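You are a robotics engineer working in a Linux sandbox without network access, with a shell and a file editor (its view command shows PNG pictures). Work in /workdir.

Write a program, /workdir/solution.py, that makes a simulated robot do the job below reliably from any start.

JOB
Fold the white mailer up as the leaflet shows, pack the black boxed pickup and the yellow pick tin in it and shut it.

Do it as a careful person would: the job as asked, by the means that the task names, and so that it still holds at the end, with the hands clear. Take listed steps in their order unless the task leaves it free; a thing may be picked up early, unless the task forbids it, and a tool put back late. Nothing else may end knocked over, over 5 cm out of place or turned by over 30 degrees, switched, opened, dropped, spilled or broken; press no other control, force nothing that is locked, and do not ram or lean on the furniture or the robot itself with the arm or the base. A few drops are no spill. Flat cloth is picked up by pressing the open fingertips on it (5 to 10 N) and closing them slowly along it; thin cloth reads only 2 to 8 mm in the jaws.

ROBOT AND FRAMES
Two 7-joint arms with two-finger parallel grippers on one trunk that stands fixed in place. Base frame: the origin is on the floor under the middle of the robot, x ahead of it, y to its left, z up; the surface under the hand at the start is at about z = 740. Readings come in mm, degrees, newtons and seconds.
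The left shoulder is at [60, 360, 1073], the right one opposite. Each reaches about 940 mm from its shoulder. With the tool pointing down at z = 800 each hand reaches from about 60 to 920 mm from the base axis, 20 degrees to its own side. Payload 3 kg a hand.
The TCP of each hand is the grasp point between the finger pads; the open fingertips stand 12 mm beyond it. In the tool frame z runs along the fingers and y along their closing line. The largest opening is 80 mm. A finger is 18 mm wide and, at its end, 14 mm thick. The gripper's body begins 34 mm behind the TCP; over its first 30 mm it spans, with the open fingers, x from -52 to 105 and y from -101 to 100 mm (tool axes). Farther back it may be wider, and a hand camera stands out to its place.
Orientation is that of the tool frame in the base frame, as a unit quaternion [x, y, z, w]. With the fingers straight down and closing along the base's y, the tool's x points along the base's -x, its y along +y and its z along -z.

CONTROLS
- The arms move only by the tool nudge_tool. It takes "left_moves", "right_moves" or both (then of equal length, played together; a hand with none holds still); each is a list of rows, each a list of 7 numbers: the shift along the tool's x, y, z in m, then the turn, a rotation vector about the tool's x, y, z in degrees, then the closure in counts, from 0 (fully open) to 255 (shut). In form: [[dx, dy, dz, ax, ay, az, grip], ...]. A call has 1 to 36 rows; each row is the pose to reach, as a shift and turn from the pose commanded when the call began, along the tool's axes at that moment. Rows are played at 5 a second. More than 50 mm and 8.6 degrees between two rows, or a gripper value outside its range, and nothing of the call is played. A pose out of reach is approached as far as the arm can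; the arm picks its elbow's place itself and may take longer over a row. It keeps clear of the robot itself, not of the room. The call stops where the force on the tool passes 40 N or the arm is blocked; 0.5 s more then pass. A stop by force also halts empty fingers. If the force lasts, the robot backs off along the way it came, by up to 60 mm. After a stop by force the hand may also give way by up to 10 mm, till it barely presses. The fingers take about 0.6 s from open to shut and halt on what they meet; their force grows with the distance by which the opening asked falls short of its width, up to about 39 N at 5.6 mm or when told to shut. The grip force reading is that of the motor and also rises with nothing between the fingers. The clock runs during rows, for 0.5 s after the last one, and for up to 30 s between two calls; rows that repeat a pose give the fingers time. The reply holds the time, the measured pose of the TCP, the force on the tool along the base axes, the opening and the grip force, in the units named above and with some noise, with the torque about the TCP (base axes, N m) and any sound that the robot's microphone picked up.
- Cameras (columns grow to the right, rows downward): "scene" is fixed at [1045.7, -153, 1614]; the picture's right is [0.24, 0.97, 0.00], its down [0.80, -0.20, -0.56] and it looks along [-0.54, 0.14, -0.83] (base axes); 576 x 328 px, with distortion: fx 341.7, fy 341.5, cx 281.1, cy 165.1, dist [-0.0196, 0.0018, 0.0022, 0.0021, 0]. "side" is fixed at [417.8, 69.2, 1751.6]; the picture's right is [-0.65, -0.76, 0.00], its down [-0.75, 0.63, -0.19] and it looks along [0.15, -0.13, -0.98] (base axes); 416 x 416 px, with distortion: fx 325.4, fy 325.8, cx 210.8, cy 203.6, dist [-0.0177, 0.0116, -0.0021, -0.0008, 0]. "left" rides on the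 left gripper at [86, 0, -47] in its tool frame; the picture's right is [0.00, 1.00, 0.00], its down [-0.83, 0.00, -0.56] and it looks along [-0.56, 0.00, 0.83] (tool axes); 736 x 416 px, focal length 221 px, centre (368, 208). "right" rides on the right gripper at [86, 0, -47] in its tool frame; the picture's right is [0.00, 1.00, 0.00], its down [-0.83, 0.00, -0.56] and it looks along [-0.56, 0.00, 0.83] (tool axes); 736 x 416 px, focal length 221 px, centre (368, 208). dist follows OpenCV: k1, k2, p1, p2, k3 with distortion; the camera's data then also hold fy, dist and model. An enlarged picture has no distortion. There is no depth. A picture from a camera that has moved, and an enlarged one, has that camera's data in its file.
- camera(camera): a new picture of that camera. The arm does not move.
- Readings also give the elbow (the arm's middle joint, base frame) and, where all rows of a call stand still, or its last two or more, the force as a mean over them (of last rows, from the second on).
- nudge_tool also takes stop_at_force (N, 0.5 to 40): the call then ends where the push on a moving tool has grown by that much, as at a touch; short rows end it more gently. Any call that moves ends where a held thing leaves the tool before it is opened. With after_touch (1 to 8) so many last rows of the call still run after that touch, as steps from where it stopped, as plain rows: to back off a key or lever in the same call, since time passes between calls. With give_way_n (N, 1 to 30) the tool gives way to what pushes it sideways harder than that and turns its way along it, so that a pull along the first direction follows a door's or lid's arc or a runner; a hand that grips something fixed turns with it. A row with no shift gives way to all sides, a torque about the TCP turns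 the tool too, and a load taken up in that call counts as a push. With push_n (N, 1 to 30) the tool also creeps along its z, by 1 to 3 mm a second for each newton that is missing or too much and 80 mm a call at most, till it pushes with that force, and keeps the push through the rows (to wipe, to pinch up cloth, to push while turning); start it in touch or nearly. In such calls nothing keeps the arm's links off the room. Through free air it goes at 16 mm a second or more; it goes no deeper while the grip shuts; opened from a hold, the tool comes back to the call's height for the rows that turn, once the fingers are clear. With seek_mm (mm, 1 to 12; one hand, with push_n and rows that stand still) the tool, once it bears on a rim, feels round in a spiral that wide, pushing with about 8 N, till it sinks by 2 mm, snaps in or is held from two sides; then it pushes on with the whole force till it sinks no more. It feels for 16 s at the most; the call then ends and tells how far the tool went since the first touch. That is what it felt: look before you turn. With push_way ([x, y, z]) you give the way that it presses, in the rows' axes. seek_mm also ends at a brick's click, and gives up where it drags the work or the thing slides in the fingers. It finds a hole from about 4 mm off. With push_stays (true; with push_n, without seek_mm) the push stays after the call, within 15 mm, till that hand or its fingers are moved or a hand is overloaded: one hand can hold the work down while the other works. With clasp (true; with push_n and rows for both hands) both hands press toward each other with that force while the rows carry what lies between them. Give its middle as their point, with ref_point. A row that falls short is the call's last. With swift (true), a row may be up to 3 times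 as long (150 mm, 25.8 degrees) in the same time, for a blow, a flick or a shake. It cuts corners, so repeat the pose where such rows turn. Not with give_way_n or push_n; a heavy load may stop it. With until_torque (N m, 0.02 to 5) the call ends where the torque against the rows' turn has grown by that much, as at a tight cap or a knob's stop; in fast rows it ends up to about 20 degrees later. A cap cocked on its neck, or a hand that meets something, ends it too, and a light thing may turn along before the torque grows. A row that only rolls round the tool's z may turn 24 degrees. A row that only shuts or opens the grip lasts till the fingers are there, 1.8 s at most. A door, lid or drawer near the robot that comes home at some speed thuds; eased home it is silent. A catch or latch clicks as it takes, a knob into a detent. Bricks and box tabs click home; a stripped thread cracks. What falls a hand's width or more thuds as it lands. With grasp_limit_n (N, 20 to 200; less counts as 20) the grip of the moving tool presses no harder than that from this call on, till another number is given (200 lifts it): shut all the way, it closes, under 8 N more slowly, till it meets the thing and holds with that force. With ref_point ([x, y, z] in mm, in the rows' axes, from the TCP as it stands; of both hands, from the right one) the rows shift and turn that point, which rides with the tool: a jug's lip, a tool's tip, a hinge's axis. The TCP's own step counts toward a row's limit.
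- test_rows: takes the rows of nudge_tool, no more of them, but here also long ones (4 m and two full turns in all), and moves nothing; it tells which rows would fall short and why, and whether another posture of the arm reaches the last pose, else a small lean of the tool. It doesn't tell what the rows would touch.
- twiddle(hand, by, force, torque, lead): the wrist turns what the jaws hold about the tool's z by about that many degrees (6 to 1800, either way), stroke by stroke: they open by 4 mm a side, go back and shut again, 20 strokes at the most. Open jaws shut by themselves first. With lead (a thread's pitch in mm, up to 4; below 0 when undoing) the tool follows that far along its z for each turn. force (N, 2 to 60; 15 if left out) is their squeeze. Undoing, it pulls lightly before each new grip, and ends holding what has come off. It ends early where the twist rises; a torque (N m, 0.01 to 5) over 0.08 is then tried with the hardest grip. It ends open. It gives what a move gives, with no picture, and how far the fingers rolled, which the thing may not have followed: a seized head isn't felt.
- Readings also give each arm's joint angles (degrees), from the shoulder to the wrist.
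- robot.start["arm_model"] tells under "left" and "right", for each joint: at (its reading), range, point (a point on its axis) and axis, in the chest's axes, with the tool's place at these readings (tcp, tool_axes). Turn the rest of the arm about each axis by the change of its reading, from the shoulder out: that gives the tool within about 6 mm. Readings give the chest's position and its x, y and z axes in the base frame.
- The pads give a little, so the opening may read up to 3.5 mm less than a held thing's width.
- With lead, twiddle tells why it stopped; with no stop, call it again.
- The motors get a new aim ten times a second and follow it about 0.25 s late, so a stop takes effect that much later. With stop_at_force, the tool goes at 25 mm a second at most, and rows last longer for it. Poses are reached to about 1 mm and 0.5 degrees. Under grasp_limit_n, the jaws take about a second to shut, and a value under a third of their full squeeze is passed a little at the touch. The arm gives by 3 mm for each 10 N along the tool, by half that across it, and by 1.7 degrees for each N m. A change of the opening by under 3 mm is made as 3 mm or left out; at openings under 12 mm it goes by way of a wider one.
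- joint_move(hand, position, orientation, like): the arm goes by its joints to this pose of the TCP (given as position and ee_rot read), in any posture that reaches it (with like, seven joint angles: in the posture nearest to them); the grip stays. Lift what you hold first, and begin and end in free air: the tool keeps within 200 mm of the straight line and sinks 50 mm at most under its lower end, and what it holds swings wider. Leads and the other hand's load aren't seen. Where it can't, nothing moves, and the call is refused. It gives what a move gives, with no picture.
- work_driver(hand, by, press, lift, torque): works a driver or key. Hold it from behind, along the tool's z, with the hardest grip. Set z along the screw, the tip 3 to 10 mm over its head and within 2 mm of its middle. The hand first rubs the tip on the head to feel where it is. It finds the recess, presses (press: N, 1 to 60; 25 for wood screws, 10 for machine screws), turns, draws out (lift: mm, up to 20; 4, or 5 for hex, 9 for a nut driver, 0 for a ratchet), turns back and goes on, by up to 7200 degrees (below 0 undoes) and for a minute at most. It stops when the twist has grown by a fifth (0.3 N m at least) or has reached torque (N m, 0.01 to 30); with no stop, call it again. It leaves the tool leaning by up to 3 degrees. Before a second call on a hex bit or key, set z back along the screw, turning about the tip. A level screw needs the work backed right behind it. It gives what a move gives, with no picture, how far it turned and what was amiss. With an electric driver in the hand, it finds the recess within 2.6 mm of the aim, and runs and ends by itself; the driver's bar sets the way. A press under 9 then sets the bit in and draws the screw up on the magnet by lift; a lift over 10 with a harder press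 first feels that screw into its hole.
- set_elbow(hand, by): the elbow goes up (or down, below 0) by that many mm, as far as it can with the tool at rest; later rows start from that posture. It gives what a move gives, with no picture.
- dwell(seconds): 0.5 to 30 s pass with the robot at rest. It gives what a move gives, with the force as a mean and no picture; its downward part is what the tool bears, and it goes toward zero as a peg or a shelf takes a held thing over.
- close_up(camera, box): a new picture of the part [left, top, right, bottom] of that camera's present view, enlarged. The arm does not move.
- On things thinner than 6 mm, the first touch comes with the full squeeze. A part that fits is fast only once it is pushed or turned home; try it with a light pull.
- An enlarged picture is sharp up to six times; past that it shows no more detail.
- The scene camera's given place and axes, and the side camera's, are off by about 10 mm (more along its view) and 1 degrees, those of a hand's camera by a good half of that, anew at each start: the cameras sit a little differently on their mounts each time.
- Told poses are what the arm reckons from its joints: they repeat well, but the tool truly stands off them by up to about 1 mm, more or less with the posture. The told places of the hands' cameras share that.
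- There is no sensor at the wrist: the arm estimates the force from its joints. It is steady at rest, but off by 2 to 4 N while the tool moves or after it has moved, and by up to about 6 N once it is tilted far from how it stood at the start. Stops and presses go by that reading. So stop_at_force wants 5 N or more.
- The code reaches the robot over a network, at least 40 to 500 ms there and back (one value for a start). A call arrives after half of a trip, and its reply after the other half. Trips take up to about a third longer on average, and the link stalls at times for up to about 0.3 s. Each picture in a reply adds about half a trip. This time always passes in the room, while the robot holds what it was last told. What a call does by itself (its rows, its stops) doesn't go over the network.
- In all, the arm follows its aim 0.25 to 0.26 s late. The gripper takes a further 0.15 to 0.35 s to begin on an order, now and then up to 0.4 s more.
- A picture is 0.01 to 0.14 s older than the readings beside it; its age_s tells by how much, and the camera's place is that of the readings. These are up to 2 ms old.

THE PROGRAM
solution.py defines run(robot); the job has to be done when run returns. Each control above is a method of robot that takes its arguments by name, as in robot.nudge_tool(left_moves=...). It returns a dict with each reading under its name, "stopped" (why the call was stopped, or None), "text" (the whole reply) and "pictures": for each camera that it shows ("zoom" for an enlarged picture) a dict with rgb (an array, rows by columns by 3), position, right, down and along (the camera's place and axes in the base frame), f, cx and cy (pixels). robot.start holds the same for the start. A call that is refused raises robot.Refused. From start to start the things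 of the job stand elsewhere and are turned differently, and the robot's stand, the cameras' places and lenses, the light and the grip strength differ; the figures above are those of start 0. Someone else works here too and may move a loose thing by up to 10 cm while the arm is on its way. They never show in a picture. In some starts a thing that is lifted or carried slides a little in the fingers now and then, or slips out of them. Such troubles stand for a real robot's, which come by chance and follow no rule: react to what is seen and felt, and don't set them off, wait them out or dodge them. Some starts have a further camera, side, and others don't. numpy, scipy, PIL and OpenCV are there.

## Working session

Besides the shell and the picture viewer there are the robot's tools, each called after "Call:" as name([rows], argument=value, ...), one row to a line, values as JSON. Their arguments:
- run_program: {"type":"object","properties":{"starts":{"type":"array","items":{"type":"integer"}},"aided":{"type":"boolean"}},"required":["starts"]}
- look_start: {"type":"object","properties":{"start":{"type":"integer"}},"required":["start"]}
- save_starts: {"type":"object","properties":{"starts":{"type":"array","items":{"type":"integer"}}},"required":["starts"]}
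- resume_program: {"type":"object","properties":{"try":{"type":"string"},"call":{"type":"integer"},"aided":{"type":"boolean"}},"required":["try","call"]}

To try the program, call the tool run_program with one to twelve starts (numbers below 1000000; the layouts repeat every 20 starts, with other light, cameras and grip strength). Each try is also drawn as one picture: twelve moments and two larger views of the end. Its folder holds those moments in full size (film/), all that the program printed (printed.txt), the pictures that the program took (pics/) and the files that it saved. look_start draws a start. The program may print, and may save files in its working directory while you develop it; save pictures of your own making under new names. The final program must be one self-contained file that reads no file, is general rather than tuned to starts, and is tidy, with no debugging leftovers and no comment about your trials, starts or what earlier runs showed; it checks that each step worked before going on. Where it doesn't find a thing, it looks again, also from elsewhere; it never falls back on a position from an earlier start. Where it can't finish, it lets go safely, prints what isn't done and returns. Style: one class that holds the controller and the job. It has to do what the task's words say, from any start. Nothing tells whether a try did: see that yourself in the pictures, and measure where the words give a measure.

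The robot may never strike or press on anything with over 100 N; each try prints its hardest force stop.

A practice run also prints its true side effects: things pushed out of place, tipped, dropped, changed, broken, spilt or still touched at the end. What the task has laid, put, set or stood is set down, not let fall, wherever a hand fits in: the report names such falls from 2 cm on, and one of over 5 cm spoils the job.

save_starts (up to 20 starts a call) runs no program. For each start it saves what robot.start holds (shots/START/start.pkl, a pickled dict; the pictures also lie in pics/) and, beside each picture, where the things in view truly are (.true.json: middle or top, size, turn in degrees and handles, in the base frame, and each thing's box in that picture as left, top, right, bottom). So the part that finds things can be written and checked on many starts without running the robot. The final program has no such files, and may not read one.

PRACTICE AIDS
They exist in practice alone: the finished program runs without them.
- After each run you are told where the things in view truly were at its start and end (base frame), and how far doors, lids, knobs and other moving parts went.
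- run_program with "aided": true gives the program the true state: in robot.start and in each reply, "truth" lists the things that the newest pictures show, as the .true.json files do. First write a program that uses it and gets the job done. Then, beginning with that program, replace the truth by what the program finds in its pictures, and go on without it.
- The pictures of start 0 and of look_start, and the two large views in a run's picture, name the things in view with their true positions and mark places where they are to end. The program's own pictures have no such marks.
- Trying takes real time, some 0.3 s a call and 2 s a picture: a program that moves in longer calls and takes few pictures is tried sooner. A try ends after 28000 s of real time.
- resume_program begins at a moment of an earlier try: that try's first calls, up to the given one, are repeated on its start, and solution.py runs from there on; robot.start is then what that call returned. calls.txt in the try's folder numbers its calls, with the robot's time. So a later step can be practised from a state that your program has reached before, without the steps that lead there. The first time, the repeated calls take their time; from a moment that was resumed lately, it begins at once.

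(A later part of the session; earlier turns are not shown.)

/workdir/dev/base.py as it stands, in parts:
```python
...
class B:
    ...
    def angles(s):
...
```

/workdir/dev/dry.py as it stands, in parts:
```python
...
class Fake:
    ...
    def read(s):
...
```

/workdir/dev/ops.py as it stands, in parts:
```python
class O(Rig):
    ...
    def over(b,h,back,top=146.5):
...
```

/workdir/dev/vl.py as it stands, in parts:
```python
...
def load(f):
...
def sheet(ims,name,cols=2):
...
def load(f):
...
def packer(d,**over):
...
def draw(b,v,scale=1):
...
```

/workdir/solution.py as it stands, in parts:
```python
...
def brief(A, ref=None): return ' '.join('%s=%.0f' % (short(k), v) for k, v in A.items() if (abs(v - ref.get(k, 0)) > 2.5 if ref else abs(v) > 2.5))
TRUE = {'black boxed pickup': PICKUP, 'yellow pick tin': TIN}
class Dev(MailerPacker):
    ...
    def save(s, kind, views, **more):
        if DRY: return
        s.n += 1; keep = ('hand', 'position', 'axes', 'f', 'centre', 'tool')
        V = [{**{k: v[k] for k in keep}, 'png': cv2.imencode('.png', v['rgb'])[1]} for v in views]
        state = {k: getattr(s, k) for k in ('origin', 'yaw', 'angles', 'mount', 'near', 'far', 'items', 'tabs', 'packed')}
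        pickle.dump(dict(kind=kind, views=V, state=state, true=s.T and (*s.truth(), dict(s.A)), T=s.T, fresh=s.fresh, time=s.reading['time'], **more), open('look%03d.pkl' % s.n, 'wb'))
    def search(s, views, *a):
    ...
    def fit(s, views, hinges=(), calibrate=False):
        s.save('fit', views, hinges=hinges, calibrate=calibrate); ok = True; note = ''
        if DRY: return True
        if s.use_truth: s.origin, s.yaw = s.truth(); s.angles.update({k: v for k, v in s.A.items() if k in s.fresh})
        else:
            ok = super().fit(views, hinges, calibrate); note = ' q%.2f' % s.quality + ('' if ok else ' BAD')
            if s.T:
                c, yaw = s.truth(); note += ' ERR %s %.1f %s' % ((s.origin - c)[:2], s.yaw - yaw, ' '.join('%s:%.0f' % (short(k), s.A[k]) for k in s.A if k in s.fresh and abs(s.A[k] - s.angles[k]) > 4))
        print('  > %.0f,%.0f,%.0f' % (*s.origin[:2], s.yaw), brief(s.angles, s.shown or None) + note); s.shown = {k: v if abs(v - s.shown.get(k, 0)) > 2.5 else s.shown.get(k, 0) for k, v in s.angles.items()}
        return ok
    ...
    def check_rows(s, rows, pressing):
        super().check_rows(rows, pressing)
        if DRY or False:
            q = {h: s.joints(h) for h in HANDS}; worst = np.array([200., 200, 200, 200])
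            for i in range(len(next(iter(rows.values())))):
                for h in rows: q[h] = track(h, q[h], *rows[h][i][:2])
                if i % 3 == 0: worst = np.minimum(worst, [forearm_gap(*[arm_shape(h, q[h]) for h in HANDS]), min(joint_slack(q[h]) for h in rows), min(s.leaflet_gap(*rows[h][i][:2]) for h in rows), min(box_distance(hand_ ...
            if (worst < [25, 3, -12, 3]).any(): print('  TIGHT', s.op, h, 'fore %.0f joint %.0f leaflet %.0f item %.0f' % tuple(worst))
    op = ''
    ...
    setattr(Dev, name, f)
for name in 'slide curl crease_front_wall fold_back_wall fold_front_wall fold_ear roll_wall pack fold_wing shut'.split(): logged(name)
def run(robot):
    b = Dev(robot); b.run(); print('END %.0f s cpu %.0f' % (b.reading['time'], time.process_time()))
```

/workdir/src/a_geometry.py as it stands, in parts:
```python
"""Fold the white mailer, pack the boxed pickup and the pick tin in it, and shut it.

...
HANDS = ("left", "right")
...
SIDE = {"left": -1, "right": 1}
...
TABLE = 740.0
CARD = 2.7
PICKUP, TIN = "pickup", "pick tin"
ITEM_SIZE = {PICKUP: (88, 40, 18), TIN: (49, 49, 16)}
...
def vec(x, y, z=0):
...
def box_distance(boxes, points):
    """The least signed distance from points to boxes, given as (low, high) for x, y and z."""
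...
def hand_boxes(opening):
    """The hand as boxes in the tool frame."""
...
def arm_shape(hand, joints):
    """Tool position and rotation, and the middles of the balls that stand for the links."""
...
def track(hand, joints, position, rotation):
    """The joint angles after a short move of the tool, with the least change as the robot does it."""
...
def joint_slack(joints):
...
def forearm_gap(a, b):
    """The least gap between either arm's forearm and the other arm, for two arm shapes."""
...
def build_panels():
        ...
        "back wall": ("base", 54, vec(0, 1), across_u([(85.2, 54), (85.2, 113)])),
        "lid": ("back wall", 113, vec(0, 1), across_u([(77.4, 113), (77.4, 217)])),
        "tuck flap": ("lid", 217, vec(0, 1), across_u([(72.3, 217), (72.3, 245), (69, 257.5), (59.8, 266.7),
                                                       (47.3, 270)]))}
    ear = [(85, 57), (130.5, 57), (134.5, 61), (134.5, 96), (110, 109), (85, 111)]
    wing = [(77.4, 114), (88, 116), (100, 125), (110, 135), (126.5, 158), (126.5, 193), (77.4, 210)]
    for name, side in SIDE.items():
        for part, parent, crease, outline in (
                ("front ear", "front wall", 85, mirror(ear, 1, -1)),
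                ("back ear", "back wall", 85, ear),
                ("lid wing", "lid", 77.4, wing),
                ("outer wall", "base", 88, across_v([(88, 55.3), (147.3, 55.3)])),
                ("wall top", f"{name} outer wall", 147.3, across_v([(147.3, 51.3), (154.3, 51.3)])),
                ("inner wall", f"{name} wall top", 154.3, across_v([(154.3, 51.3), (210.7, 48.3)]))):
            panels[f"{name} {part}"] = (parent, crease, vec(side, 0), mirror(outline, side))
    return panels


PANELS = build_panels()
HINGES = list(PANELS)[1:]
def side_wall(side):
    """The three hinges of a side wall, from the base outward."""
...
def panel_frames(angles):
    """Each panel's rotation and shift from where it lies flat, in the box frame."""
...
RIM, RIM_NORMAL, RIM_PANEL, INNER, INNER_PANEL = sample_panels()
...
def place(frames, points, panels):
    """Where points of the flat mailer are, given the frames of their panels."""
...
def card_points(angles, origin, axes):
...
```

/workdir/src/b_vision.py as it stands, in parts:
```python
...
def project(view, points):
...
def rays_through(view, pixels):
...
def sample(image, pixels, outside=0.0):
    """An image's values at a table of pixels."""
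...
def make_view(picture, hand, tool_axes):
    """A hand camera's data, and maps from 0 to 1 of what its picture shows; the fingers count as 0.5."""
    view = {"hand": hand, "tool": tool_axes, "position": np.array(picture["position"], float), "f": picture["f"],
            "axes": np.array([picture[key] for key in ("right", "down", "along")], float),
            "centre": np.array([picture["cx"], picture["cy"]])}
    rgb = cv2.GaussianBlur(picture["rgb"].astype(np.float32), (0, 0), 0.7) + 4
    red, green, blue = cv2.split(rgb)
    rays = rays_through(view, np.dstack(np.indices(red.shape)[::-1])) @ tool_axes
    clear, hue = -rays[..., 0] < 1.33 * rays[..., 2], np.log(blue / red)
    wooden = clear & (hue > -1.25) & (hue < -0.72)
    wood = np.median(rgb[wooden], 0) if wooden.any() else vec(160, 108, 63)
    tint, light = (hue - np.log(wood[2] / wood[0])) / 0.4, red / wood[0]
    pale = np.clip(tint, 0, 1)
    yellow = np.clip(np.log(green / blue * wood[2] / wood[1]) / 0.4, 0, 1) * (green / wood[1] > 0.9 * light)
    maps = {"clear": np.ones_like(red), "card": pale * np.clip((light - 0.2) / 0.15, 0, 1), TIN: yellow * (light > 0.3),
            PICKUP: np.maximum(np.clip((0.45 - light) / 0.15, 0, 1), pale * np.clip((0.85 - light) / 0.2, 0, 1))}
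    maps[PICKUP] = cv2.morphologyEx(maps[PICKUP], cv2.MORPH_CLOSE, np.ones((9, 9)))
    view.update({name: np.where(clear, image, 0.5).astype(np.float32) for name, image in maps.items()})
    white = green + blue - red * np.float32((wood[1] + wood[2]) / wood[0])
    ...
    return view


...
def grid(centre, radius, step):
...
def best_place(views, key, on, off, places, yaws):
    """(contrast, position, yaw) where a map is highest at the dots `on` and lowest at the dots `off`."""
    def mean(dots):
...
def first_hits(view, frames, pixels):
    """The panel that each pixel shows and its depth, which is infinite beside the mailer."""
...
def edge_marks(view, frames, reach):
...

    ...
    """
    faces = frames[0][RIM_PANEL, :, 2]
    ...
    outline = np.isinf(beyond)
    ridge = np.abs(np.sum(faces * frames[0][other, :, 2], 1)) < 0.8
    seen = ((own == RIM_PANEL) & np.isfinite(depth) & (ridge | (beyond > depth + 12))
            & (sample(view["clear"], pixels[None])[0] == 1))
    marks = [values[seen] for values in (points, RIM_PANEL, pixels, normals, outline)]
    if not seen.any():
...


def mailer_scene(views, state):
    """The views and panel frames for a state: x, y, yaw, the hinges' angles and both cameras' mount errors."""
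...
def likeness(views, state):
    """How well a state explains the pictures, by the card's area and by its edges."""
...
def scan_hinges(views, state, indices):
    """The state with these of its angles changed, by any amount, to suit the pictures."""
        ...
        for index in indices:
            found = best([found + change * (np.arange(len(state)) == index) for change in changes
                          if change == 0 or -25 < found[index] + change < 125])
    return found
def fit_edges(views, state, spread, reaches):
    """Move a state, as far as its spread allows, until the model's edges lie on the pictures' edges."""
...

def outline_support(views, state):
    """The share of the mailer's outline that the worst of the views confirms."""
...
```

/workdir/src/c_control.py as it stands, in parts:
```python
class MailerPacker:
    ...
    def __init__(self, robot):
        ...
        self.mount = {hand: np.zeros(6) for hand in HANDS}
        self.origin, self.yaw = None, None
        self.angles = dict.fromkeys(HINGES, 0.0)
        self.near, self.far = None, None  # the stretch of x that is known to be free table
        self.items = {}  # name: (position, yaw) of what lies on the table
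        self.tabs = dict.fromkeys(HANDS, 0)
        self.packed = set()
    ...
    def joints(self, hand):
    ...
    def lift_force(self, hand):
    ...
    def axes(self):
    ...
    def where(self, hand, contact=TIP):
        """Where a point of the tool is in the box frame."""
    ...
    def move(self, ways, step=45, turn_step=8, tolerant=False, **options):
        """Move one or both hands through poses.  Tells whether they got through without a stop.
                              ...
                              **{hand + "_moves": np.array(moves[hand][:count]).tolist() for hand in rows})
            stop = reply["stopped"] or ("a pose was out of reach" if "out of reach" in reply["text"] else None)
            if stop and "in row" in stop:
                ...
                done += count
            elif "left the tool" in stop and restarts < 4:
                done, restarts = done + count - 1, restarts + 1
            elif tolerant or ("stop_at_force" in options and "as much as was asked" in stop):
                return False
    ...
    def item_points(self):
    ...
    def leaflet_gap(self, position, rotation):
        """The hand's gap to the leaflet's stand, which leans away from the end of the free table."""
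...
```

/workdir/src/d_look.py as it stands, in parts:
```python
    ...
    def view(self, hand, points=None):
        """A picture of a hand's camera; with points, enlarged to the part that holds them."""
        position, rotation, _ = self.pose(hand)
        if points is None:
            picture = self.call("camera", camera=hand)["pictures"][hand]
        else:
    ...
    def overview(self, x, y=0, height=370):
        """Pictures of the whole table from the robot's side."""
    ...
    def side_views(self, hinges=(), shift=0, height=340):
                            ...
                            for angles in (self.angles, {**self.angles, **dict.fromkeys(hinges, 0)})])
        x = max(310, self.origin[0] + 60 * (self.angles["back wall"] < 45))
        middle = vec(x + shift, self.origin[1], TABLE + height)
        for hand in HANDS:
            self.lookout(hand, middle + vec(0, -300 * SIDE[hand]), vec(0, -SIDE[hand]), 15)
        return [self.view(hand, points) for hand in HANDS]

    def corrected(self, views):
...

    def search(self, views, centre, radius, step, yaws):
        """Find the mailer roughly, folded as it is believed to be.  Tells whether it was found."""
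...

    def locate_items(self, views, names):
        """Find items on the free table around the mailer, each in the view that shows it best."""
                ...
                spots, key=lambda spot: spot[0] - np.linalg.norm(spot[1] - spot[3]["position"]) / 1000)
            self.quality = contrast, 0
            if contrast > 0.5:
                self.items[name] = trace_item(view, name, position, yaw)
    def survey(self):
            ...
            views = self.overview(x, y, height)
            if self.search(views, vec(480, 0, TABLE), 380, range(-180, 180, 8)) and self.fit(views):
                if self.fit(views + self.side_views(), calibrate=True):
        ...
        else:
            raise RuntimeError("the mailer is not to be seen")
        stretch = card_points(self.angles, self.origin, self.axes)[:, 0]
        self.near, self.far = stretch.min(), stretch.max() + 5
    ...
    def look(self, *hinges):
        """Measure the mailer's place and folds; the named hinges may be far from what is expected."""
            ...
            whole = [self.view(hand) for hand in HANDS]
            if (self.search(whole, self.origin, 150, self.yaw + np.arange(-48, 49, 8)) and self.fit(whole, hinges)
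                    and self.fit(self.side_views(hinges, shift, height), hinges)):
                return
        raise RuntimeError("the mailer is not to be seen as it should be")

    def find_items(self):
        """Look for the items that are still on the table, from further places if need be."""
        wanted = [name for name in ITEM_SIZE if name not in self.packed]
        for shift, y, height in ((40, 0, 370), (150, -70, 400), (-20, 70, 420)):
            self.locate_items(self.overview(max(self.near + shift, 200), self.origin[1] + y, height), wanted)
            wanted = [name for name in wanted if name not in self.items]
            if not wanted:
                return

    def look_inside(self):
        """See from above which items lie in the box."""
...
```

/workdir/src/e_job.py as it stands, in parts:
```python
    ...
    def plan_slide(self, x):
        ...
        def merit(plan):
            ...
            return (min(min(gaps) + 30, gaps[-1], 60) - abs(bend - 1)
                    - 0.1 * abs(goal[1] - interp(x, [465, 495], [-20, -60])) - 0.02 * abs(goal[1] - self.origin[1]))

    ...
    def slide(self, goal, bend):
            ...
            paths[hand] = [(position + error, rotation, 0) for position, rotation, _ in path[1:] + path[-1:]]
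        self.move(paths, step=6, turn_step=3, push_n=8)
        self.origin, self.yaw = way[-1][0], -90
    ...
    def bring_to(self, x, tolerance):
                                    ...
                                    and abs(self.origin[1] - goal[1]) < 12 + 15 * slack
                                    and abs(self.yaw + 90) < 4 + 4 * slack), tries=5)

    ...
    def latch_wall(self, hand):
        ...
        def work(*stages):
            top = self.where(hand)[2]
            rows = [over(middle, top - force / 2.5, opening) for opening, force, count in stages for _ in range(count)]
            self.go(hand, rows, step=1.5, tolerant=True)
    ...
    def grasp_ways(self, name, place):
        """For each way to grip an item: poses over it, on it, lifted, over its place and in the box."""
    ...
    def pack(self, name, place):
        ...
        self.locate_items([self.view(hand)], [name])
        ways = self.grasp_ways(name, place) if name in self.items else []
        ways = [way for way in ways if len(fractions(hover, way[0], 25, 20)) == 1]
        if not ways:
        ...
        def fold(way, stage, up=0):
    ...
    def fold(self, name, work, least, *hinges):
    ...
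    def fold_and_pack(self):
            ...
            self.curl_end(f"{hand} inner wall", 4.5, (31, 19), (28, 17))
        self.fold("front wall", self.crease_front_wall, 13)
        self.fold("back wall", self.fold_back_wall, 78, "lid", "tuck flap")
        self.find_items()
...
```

View /tmp/a.png

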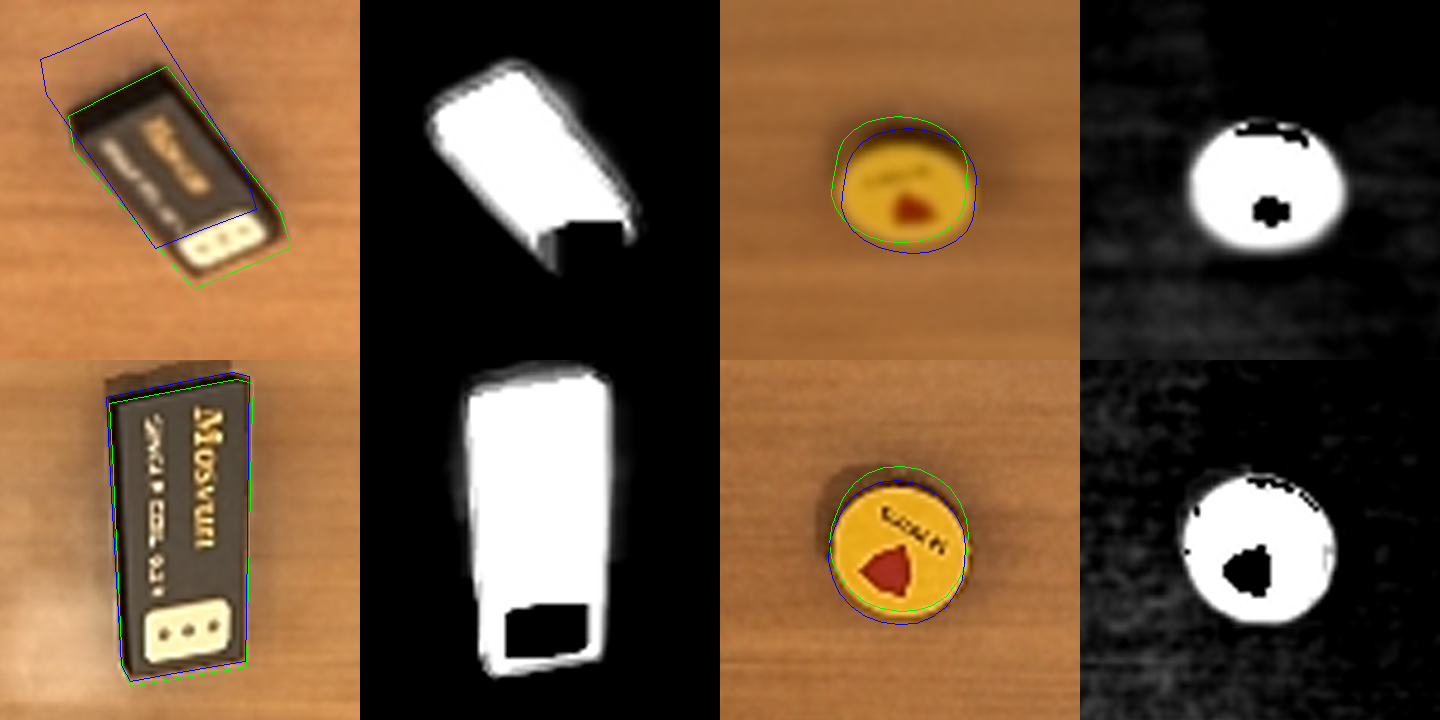

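```bash
cd /workdir; python3 - <<'E'
s=open('src/b_vision.py').read()
a=s.index('    maps = {"clear"'); b=s.index('    view.update({name: np.where(clear')
s=s[:a]+'''    dark = np.maximum(np.clip((0.45 - light) / 0.15, 0, 1), pale * np.clip((0.85 - light) / 0.2, 0, 1))
    label = np.clip((tint - 0.9) / 0.2, 0, 1) * cv2.dilate(dark, np.ones((13, 13)))
    maps = {"clear": np.ones_like(red), "card": pale * np.clip((light - 0.2) / 0.15, 0, 1), TIN: yellow * (light > 0.3),
            PICKUP: cv2.morphologyEx(np.maximum(dark, label), cv2.MORPH_CLOSE, np.ones((5, 5))), "light": light}
'''+s[b:]
a=s.index('def outline_support')
s=s[:a]+'''def search_mailer(views, state, radius, step, twists):
    """The state shifted and turned to where the mailer, folded as it is, best suits the pictures' colours."""
    views, frames = mailer_scene(views, state)
    ring = RIM + 14 * RIM_NORMAL
    free = np.all([np.isinf(first_hits(view, frames, project(view, place(frames, ring, RIM_PANEL)))[1])
                   for view in views], 0)
    frames = mailer_scene([], np.r_[0, 0, 0, state[3:]])[1]
    on, off = place(frames, INNER, INNER_PANEL)[::5], place(frames, ring, RIM_PANEL)[free][::2]
    _, origin, yaw = best_place(views, "card", on, off, grid(vec(*state[:2]), radius, step), state[2] + twists)
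    return np.r_[origin[:2], yaw, state[3:]]


def fit_mailer(views, state, hinges=(), calibrate=False):
    """The state that fits the pictures; the named hinges may be far from where it has them."""
    heights = place(mailer_scene([], state)[1], RIM, RIM_PANEL)[:, 2] - TABLE
    raised = [heights[RIM_PANEL == i].max() > 8 and "top" not in name for i, name in enumerate(HINGES, 1)]
    named = np.isin(HINGES, hinges)
    spread = np.r_[20, 20, 8, np.where(named, 12, np.where(raised, 6, 0 if calibrate else 0.7)),
                   calibrate * np.tile([4, 4, 6, 0.6, 0.6, 0.6], 2)]
    if not hinges:
        return fit_edges(views, state, spread, (16, 10, 6, 3, 3))
    state = fit_edges(views, state, spread * (np.arange(len(state)) < 3), (12, 6))
    return fit_edges(views, scan_hinges(views, state, 3 + np.flatnonzero(named)), spread, (8, 5, 3, 3))


'''+s[a:]
open('src/b_vision.py','w').write(s)

s=open('src/d_look.py').read()
a=s.index('    def search('); b=s.index('    def locate_items')
s=s[:a]+'''    def state(self):
        return np.r_[self.origin[:2], self.yaw, [self.angles[name] for name in HINGES], *self.mount.values()]

    def adopt(self, views, state):
        """Believe a state if the pictures confirm it.  Tells whether they do."""
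        if outline_support(views, state) < 0.6:
            return False
        self.origin, self.yaw = vec(*state[:2], TABLE), (state[2] + 270) % 360 - 270
        self.angles = dict(zip(HINGES, state[3:]))
        self.mount = dict(zip(HANDS, state[-12:].reshape(2, 6)))
        return True

    def fit(self, views, hinges):
        """Fit the mailer's place and folds, with more and more doubt in what was expected."""
        expected = self.state()
        shifted = search_mailer(views, expected, 40, 5, np.arange(-16, 17, 4))
        fits = []
        for start, doubted in ((shifted, hinges), (expected, hinges), (expected, HINGES), (shifted, HINGES)):
            fits.append(fit_mailer(views, start, doubted))
            best = max(fits, key=partial(likeness, views))
            if outline_support(views, best) > 0.88:
                break
        return self.adopt(views, best)

'''+s[b:]
a=s.index('            if self.search(views, vec(480'); b=s.index('        else:\n            raise RuntimeError("the mailer is not to be seen")')
s=s[:a]+'''            if self.adopt(views, fit_mailer(views, search_mailer(views, self.state(), 380, 14, np.arange(-180, 180, 8)))):
                both = views + self.side_views()
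                if self.adopt(both, fit_mailer(both, self.state(), calibrate=True)):
                    break
'''+s[b:]
a=s.index('            if (self.search(whole'); b=s.index('        raise RuntimeError("the mailer is not to be seen as')
s=s[:a]+'''            moved = search_mailer(whole, self.state(), 150, 8, np.arange(-48, 49, 8))
            if self.adopt(whole, fit_mailer(whole, moved, hinges)) and self.fit(self.side_views(hinges), hinges):
                return
'''+s[b:]
s=s.replace("            self.quality = contrast, 0\n","")
s=s.replace('''        wanted = [name for name in ITEM_SIZE if name not in self.packed]
        for shift''','''        self.items = {}
        for shift''').replace('''            self.locate_items(self.overview(max(self.near + shift, 200), self.origin[1] + y, height), wanted)
            wanted = [name for name in wanted if name not in self.items]
            if not wanted:
                return
''','''            wanted = [name for name in ITEM_SIZE if name not in {*self.packed, *self.items}]
            if wanted:
                self.locate_items(self.overview(max(self.near + shift, 200), self.origin[1] + y, height), wanted)
''')
s=s.replace('''    def look_inside(self):''','''    def items_inside(self, view):
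        """The items that a view from above shows in the box."""
        view, = self.corrected([view])
        floor = np.array([vec(u, v, 19) for u in range(-66, 67, 3) for v in range(-45, 46, 3)])
        pixels = project(view, self.origin + floor @ self.axes.T)[None]
        light = sample(view["light"], pixels)
        shares = {TIN: np.mean(sample(view[TIN], pixels) > 0.5), PICKUP: np.mean(light < 0.45 * np.percentile(light, 75))}
        self.quality = shares
        return {name for name, (length, width, _) in ITEM_SIZE.items() if shares[name] * len(floor) * 9 > 0.3 * length * width}

    def look_inside(self):''')
open('src/d_look.py','w').write(s)

s=open('src/c_control.py').read()
s=s.replace("self.origin, self.yaw = None, None","self.origin, self.yaw = vec(480, 0, TABLE), -90")
open('src/c_control.py','w').write(s)

s=open('src/e_job.py').read()
s=s.replace("self.move(paths, step=6, turn_step=3, push_n=8)","self.move(paths, step=2.8, turn_step=3, push_n=8)")
s=s.replace("abs(self.yaw + 90) < 4 + 4 * slack), tries=5)","abs(self.yaw + 90) < 4 + 4 * slack), tries=8)")
s=s.replace('''        self.fold("front wall", self.crease_front_wall, 13)
''','''        if self.origin[0] < self.near + 80:
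            self.bring_to(self.near + 87, 4)
        self.fold("front wall", self.crease_front_wall, 13)
''')
s=s.replace("interp(x, [465, 495], [-20, -60])","interp(x, [465, 510], [-20, -90])")
s=s.replace('''            rows = [over(middle, top - force / 2.5, opening) for''','''            if top < 11:
                raise RuntimeError("the side wall is not under the hand")
            rows = [over(middle, top - force / 2.5, opening) for''')
s=s.replace('''        ways = self.grasp_ways(name, place) if name in self.items else []
        ways = [way for way in ways if len(''','''        ways = [way for way in self.grasp_ways(name, place) if len(''')
open('src/e_job.py','w').write(s)
E
cat > dev/aid.py <<'E'


# ======================= practice layer (not part of the final program)
import pickle, time, builtins
np.set_printoptions(precision=1, suppress=True, linewidth=170)
DRY = False
def print(*a):
    with open('log.txt', 'a') as f: f.write(' '.join(str(x) for x in a) + '\n')
def short(k): return k if k == 'lid' else ''.join(w[0] for w in k.split()).upper()
def brief(A, ref): return ' '.join('%s=%.0f' % (short(k), v) for k, v in A.items() if abs(v - ref.get(k, 0)) > 2.5)
TRUE = {'black boxed pickup': PICKUP, 'yellow pick tin': TIN}
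class Dev(MailerPacker):
    op = ''
    def __init__(s, robot):
        s.T = {}; s.A = dict.fromkeys(HINGES, 0.); s.piv = {}; s.fresh = set(); s.n = 0; s.shown = {}; s.calls = 0; s.hinges = ()
        super().__init__(robot); s.take(robot.start)
    def take(s, r):
        for t in r.get('truth') or []:
            k = t['name'].replace('white mailer ', ''); s.T[k] = t; s.fresh.add(k)
            if 'now' in t and k in s.A: s.A[k] = t['now']; s.piv[k] = t['pivot']
    def call(s, control, **kw):
        r = super().call(control, **kw); s.take(r); s.calls += 1
        if not DRY:
            with open('calls.pkl', 'ab') as f: pickle.dump(dict(n=s.calls, op=s.op, control=control, kw=kw, reply={k: v for k, v in r.items() if k != 'pictures'}, state={k: v for k, v in s.__dict__.items() if k in KEEP}), f)
        if r.get('stopped') and 'as much as' not in r['stopped'] and 'left the tool' not in r['stopped']: print('  STOP', s.calls, r['stopped'][11:80].replace('the force on the tool passed its limit at', ''))
        for l in r['text'].splitlines():
            if 'heard' in l: print('  ' + l[:60])
            if 'out of reach' in l: print('  SHORT', s.calls, l[:260])
        return r
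    def side_views(s, *a, **k):
        v = super().side_views(*a, **k)
        if not DRY and s.T: s.call('camera', camera='scene')
        return v
    def lookout(s, *a):
        super().lookout(*a); s.piv = {}; s.fresh = set()
    def truth(s):
        t = s.T['white mailer']; c = vec(*t['centre'][:2], TABLE); yaw = t['yaw']; T = panel_frames(s.A); A = [vec(0, 0)]; B = [c]
        for k, p in s.piv.items():
            par, d, e, _ = PANELS[k]
            if 'wing' not in k and (par == 'base' or par in s.piv): A.append(T[par][0] @ (d * e + vec(0, -83.5 * ('front ear' in k) + 83.5 * ('back ear' in k), CARD / 2)) + T[par][1]); B.append(p)
        if len(A) > 5 and t['tilt'] < 2:
            A = np.array(A) @ [1, 1j, 0]; B = np.array(B) @ [1, 1j, 0]; z = np.vdot(A - A.mean(), B - B.mean()); z /= abs(z); o = B.mean() - z * A.mean()
            c = vec(o.real, o.imag, TABLE); yaw = np.degrees(np.angle(z))
        return c, yaw
    def save(s, kind, views, **more):
        s.n += 1; keep = ('hand', 'position', 'axes', 'f', 'centre', 'tool')
        V = [{**{k: v[k] for k in keep}, 'png': cv2.imencode('.png', v['rgb'])[1]} for v in views]
        pickle.dump(dict(kind=kind, views=V, state={k: getattr(s, k) for k in KEEP}, true=s.T and (*s.truth(), dict(s.A)), T=s.T, fresh=s.fresh, time=s.reading['time'], **more), open('look%03d.pkl' % s.n, 'wb'))
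    def survey(s):
        if not DRY: return super().survey()
        s.overview(275); s.origin, s.yaw = s.truth(); s.side_views(); x = card_points(s.angles, s.origin, s.axes)[:, 0]; s.near, s.far = x.min(), x.max() + 5; s.locate_items([], list(ITEM_SIZE))
    def fit(s, views, hinges):
        if DRY: return True
        s.save('fit', views, hinges=hinges); s.saved = True; return super().fit(views, hinges)
    saved = False
    def adopt(s, views, state):
        if not s.saved: s.save('adopt', views, result=state)
        s.saved = False; ok = super().adopt(views, state); note = ' q%.2f' % outline_support(views, state) + ('' if ok else ' BAD')
        if s.T:
            c, yaw = s.truth(); e = state[:2] - c[:2]
            if np.abs(e).max() > 2.2 or abs(state[2] - yaw) > 1.2: note += ' ERR %s %.1f' % (e, state[2] - yaw)
            note += ''.join(' %s:%.0f!' % (short(k), s.A[k]) for k in s.A if k in s.fresh and abs(s.A[k] - s.angles[k]) > 4)
        print('  >%d %.0f,%.0f,%.0f' % (s.n, *s.origin[:2], s.yaw), brief(s.angles, s.shown) + note); s.shown = {k: v if abs(v - s.shown.get(k, 0)) > 2.5 else s.shown.get(k, 0) for k, v in s.angles.items()}
        return ok
    def true_item(s, k): t = s.T[k]; return vec(*t['centre'][:2], TABLE), t['yaw']
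    def locate_items(s, views, names):
        if DRY: s.items.update({name: s.true_item(k) for k, name in TRUE.items() if name in names}); return
        s.save('items', views, names=names); super().locate_items(views, names); out = []
        for k, name in TRUE.items():
            if name not in names: continue
            if name not in s.items: out.append(name + ' MISSING')
            elif k in s.T: out.append('%s err %s %.0f' % (name, (s.items[name][0] - s.true_item(k)[0])[:2], ((s.items[name][1] - s.T[k]['yaw'] + 90) % 180 - 90) * (name == PICKUP)))
            else: out.append('%s %s' % (name, s.items[name][0][:2]))
        print('  items%d' % s.n, *out)
    def items_inside(s, view):
        if DRY: return set(ITEM_SIZE) - set(s.items)
        s.save('inside', [view]); r = super().items_inside(view); print('  inside%d' % s.n, r); return r
    def route(s, hand, joints, opening, away, reversible=False):
        r = super().route(hand, joints, opening, away, reversible)
        if r[0] > 6 and not reversible: print('  ROUTE', hand, '%.0f' % r[0], s.where(hand))
        return r
    def check_rows(s, rows, pressing):
        super().check_rows(rows, pressing)
        if DRY:
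            q = {h: s.joints(h) for h in HANDS}; worst = np.array([200., 200, 200, 200])
            for i in range(len(next(iter(rows.values())))):
                for h in rows: q[h] = track(h, q[h], *rows[h][i][:2])
                if i % 3 == 0: worst = np.minimum(worst, [forearm_gap(*[arm_shape(h, q[h]) for h in HANDS]), min(joint_slack(q[h]) for h in rows), min(s.leaflet_gap(*rows[h][i][:2]) for h in rows), min(box_distance(hand_boxes(rows[h][i][2]), (s.item_points() - rows[h][i][0]) @ rows[h][i][1]) for h in rows) + 99 * (s.op == 'pack')])
            if (worst < [25, 3, -12, 3]).any(): print('  TIGHT', s.op, h, 'fore %.0f joint %.0f leaflet %.0f item %.0f' % tuple(worst))
    def latch_wall(s, hand):
        go = s.go; out = []
        def told(h, poses, **k):
            r = go(h, poses, **k); out.append('w%.0f/F%.0f/z%.0f' % (s.reading[h + '_width'], s.lift_force(h), s.where(h)[2]) + ('/%.0f' % s.A[side_wall(hand)[1]] if s.T else '') + '*' * s.clicks)
            if DRY: s.clicks = 2
            return r
        s.go = told
        try: super().latch_wall(hand)
        finally:
            del s.go
            if not DRY: print('    latch', *out[:14])
KEEP = ('origin', 'yaw', 'angles', 'mount', 'near', 'far', 'items', 'tabs', 'packed')
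_make_view = make_view
def make_view(picture, hand, tool): return {} if DRY else {**_make_view(picture, hand, tool), 'rgb': picture['rgb']}
def logged(name):
    def f(s, *a):
        s.op = name; print('#%d' % s.calls, name, *[x for x in a if isinstance(x, str)], *([a[0][:2]] if name == 'slide' else [])); return getattr(MailerPacker, name)(s, *a)
    setattr(Dev, name, f)
for name in 'slide curl crease_front_wall fold_back_wall fold_front_wall fold_ear roll_wall pack fold_wing shut'.split(): logged(name)
def run(robot):
    b = Dev(robot); b.run(); print('END %.0f s cpu %.0f' % (b.reading['time'], time.process_time()))
E
cat > dev/mk.sh <<'E'
#!/bin/bash
# mk.sh final | see   [extra file]
cd /workdir; cat src/a_geometry.py src/b_vision.py src/c_control.py src/d_look.py src/e_job.py > solution.py
[ "$1" != final ] && cat dev/aid.py >> solution.py
[ -n "$2" ] && cat $2 >> solution.py
python3 -m py_compile solution.py
E
cat > dev/vt.py <<'E'
"replay the looks of runs through the vision: vt.py run [first last]"
exec(open('dev/vl.py').read())
run=sys.argv[1]; lo,hi=(list(map(int,sys.argv[2:]))+[0,999][len(sys.argv)-2:]); mount=None
for f in sorted(glob.glob(f'runs/{run}/look*.pkl')):
    n=int(f[-7:-4])
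    if not lo<=n<=hi and not(n==3 and run<'092'): continue
    d=load(f); t=time.process_time(); b=packer(d); V=d['views']
    if run<'092':
        if n==3: b.adopt(V,fit_mailer(V,b.state(),calibrate=True)); mount=b.mount
        if n<=3: continue
        b.mount=mount
    if d['kind']=='fit':
        ok=b.fit(V,d['hinges']); c,yaw,A=d['true'] or (b.origin,b.yaw,{})
        print(n,ok,'q%.2f'%outline_support(V,b.state()),(b.origin-c)[:2],'%.1f'%(b.yaw-yaw),' '.join('%s=%.0f%s'%(short(k),b.angles[k],'/%.0f'%A[k] if k in d['fresh'] else '') for k in HINGES if abs(b.angles[k])>2.5 or k in d['fresh'] and abs(A[k])>2.5),'%.1fs'%(time.process_time()-t))
    if d['kind']=='items':
        b.items={}; b.locate_items(V,d['names'])
        print(n,*[(m,b.items[m][0][:2]-d['T'][k]['centre'][:2],round((b.items[m][1]-d['T'][k]['yaw']+90)%180-90)*(m==PICKUP)) if m in b.items else (m,None) for k,m in (('black boxed pickup',PICKUP),('yellow pick tin',TIN)) if m in d['names']])
E
python3 dev/vt.py 091_start9 4 25 | grep -v "q1.00"; python3 dev/vt.py 091_start1 4 4;  sh dev/mk.sh see; N=12 python3 dev/dry.py 9
```

```text
4 ('pickup', array([-7.1, -2.8]), -2) ('pick tin', array([5.9, 3.2]), 0)
14 True q0.87 [-2.  -1.1] 0.5 FW=-12 BW=86 lid=6/5 TF=20/21 LBE=-8/-8 LWT=-6/-1 LIW=13/11 RBE=-7/-8 RIW=18/20 6.3s
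15 ('pickup', array([-5.1, -4.7]), 0) ('pick tin', array([2.9, 0.3]), 0)
16 True q0.92 [-1.7 -1.4] 0.4 FW=-12 BW=84 lid=5/5 TF=20/21 LBE=-8/-8 LIW=10/11 RBE=-7/-8 RIW=12/15 0.1s
17 True q0.92 [-1.7 -1.3] 0.4 FW=-13 BW=84 lid=5/5 TF=21/21 LBE=-8/-8 LIW=10/11 RBE=-7/-8 RIW=14/15 0.6s
18 True q0.85 [-1.8 -1. ] 0.5 FW=-12 BW=77 lid=3/4 TF=25/21 LBE=-8/-8 LIW=10/11 RBE=85/84 RLW=3/1 RIW=11/15 5.8s
19 True q0.84 [-1.6 -1.1] 0.4 FW=-13 BW=77 lid=3/4 TF=35/21 LBE=-8/-8 LIW=8/11 RBE=85/84 RLW=3/1 RIW=11/15 6.2s
20 True q0.87 [-1.6 -1.5] 0.5 FW=-12 BW=77 lid=4/4 TF=24/21 LBE=84/84 LOW=3/1 LIW=7/11 RBE=85/84 RLW=3/1 RIW=10/12 6.2s
21 True q0.86 [-1.5 -1.2] 0.5 FW=-12 BW=77 lid=4/4 TF=24/21 LBE=84/84 LOW=3/1 LIW=7/11 RBE=84/83 RLW=3/1 RIW=8/12 6.2s
22 True q0.90 [-1.3 -1.3] 0.4 FW=-12 BW=86 lid=3/3 TF=20/20 LBE=50/83 LIW=10/14 RBE=84/83 RIW=11/12 3.9s
23 True q0.94 [-1.3 -0.9] 0.4 FW=-12 BW=86 lid=2/3 TF=20/20 LBE=44/75 LOW=3/0 LWT=-24/0 LIW=34/14 RBE=84/83 RIW=8/12 3.9s
24 True q0.91 [-1.4 -1. ] 0.4 FW=-12 BW=85 lid=3/3 TF=20/20 LBE=70/72 LOW=3/0 LWT=-22/0 LIW=31/15 RBE=84/83 RIW=11/12 4.0s
25 True q0.92 [-1.7 -1.2] 0.4 FW=-12 BW=86 lid=3/3 TF=20/20 LBE=45/80 LOW=3/0 LWT=-23/0 LIW=34/15 RBE=84/83 RIW=10/12 4.0s
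4 ('pickup', array([-0.2, -0.3]), -2) ('pick tin', array([2.8, 1.7]), 0)
9 t=1085 calls=428 cpu=15 
   #12 slide [493.1 -60. ] 
   #133 slide [508.1 -90. ] 
   #202 slide [481.1 -50. ] 
   Interrupted: the side wall is not under the hand 
   Interrupted: the side wall is not under the hand 
   Interrupted: the side wall is not under the hand 
   Interrupted: the side wall is not under the hand 
   Not done: the left side wall is not latched.
```

```bash
cd /workdir; cat > dev/vo.py <<'E'
"overlay: vo.py run look [look...]"
exec(open('dev/vl.py').read())
run=sys.argv[1]; ims=[]
for n in sys.argv[2:]:
    d=load(f'runs/{run}/look{int(n):03d}.pkl'); b=packer(d)
    if run<'092': e=load(f'runs/{run}/look003.pkl'); c=packer(e); c.adopt(e['views'],fit_mailer(e['views'],c.state(),calibrate=True)); b.mount=c.mount
    if 'hinges' in d: b.fit(d['views'],d['hinges'])
    for v in d['views'][-2:]:
        p=project(v,card_points(b.angles,b.origin,b.axes)); x=int(np.clip((p[:,0].min()+p[:,0].max())-250,0,1472-500)); ims.append(draw(b,v,2)[:,x:x+500])
    print(n,{short(k):round(v) for k,v in b.angles.items() if abs(v)>2})
sheet(ims,'/tmp/a.png',min(4,len(ims)))
E
python3 dev/vo.py 091_start9 19 22
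```

```text
19 {'FW': -13, 'BW': 77, 'lid': 3, 'TF': 35, 'LBE': -8, 'LIW': 8, 'RBE': 85, 'RLW': 3, 'RIW': 11}
22 {'FW': -12, 'BW': 86, 'lid': 3, 'TF': 20, 'LBE': 50, 'LLW': -2, 'LWT': 2, 'LIW': 10, 'RBE': 84, 'RIW': 11}
```

View /tmp/a.png

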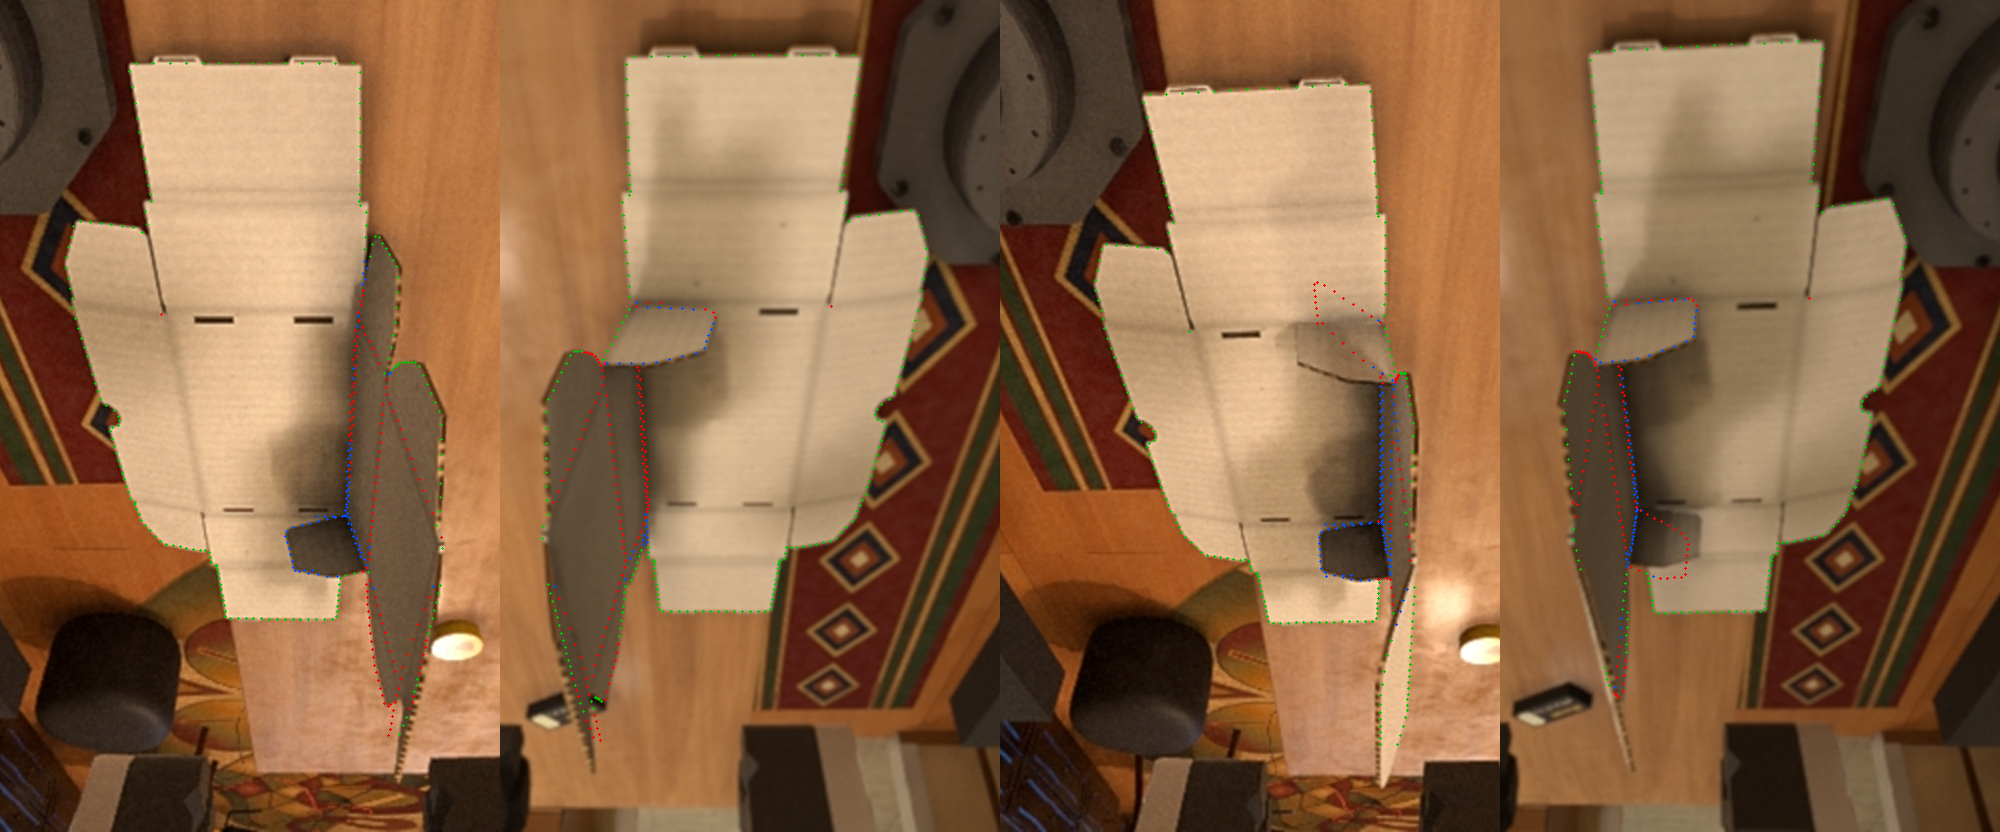

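```bash
cd /workdir; python3 - <<'E'
s=open('src/b_vision.py').read()
a=s.index('    ridge = np.abs'); b=s.index('    marks = [values[seen]')
s=s[:a]+'''    behind = view["position"] + np.minimum(beyond, 1e4)[:, None] * rays_through(view, pixels + 2.5 * normals)
    step = np.abs(np.sum(faces * (behind - place(frames, points, RIM_PANEL)), 1)) > 8
    ridge = np.abs(np.sum(faces * frames[0][other, :, 2], 1)) < 0.7
    seen = ((own == RIM_PANEL) & np.isfinite(depth) & (outline | step | ridge)
            & (sample(view["clear"], pixels[None])[0] == 1))
'''+s[b:]
s=s.replace('''            found = best([found + change * (np.arange(len(state)) == index) for change in changes
                          if change == 0 or -25 < found[index] + change < 125])''','''            low = -3 if "top" in HINGES[index - 3] else -25
            found = best([found + change * (np.arange(len(state)) == index) for change in changes
                          if change == 0 or low < found[index] + change < 125])''')
open('src/b_vision.py','w').write(s)
s=open('src/d_look.py').read()
a=s.index('        fits = []'); b=s.index('        return self.adopt(views, best)')
s=s[:a]+'''        best = fit_mailer(views, shifted, hinges)
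        for start, doubted in ((expected, hinges), (None, HINGES), (expected, HINGES)):
            if outline_support(views, best) > 0.82:
                break
            other = fit_mailer(views, best if start is None else start, doubted)
            if likeness(views, other) > likeness(views, best) + 150:
                best = other
'''+s[b:]
s=s.replace('''        x = max(310, self.origin[0] + 60 * (self.angles["back wall"] < 45))
        middle = vec(x + shift, self.origin[1], TABLE + height)
        for hand in HANDS:
            self.lookout(hand, middle + vec(0, -300 * SIDE[hand]), vec(0, -SIDE[hand]), 15)
''','''        middle = self.origin + vec(shift + 60 * (self.angles["back wall"] < 45), 0, height)
        for hand, side in SIDE.items():
            self.lookout(hand, np.maximum(middle + side * vec(35, -300), vec(310, -np.inf)), vec(0, -side), 15)
''')
open('src/d_look.py','w').write(s)
E
sed -i 's/            if DRY: s.clicks = 2/            if DRY: s.clicks = 2; s.reading[h + "_position"] = s.reading[h + "_position"] + 10 * UP/' dev/aid.py
python3 dev/vt.py 091_start9 14 25;  sh dev/mk.sh see; N=12 python3 dev/dry.py 9 4
```

```text
14 True q0.93 [-2. -1.] 0.5 FW=-12 BW=81 lid=13/5 TF=18/21 LBE=-5/-8 LIW=6/11 RBE=-4/-8 RLW=9/1 RIW=18/20 4.1s
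15 ('pickup', array([-5.1, -4.7]), 0) ('pick tin', array([2.9, 0.3]), 0)
16 True q0.92 [-1.7 -1.4] 0.4 FW=-12 BW=84 lid=5/5 TF=20/21 LBE=-8/-8 LIW=10/11 RBE=-7/-8 RIW=12/15 0.1s
17 True q0.92 [-1.7 -1.3] 0.4 FW=-13 BW=84 lid=5/5 TF=21/21 LBE=-8/-8 LIW=10/11 RBE=-7/-8 RIW=14/15 0.6s
18 True q0.86 [-1.8 -1.1] 0.5 FW=-12 BW=77 lid=4/4 TF=25/21 LBE=-8/-8 LIW=10/11 RBE=85/84 RLW=3/1 RIW=11/15 3.1s
19 True q0.85 [-1.6 -1.1] 0.4 FW=-13 BW=77 lid=3/4 TF=25/21 LBE=-8/-8 LWT=3/-1 LIW=6/11 RBE=85/84 RLW=3/1 RIW=11/15 3.1s
20 True q0.87 [-1.6 -1.5] 0.5 FW=-12 BW=77 lid=4/4 TF=24/21 LBE=84/84 LOW=3/1 LWT=-3/-1 LIW=8/11 RBE=85/84 RLW=3/1 RIW=7/12 3.2s
21 True q0.87 [-1.5 -1.2] 0.5 FW=-12 BW=77 lid=4/4 TF=24/21 LBE=86/84 LOW=3/1 LIW=7/11 RBE=84/83 RLW=3/1 RIW=9/12 3.3s
22 True q0.90 [-1.3 -1.3] 0.4 FW=-12 BW=86 lid=3/3 TF=20/20 LBE=82/83 LWT=8/0 LIW=2/14 RBE=84/83 RIW=12/12 3.7s
23 True q0.94 [-1.3 -1.2] 0.4 FW=-12 BW=86 lid=3/3 TF=20/20 LBE=74/75 LWT=9/0 LIW=2/14 RBE=84/83 RIW=8/12 3.7s
24 True q0.92 [-1.4 -1.2] 0.4 FW=-12 BW=85 lid=3/3 TF=20/20 LBE=71/72 LWT=9/0 LIW=2/15 RBE=84/83 RIW=12/12 3.9s
25 True q0.93 [-1.7 -1.5] 0.4 FW=-12 BW=86 lid=4/3 TF=20/20 LBE=78/80 LWT=9/0 LIW=3/15 RBE=84/83 RIW=11/12 4.0s
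9 t=1220 calls=495 cpu=18 
   #12 slide [493.1 -60. ] 
   #133 slide [508.1 -90. ] 
   #202 slide [481.1 -50. ]
4 t=1222 calls=480 cpu=46 
   #12 slide [275.1 -20. ] 
   #185 slide [423.1   0. ] 
   TIGHT slide right fore 200 joint -1 leaflet 160 item 75
```

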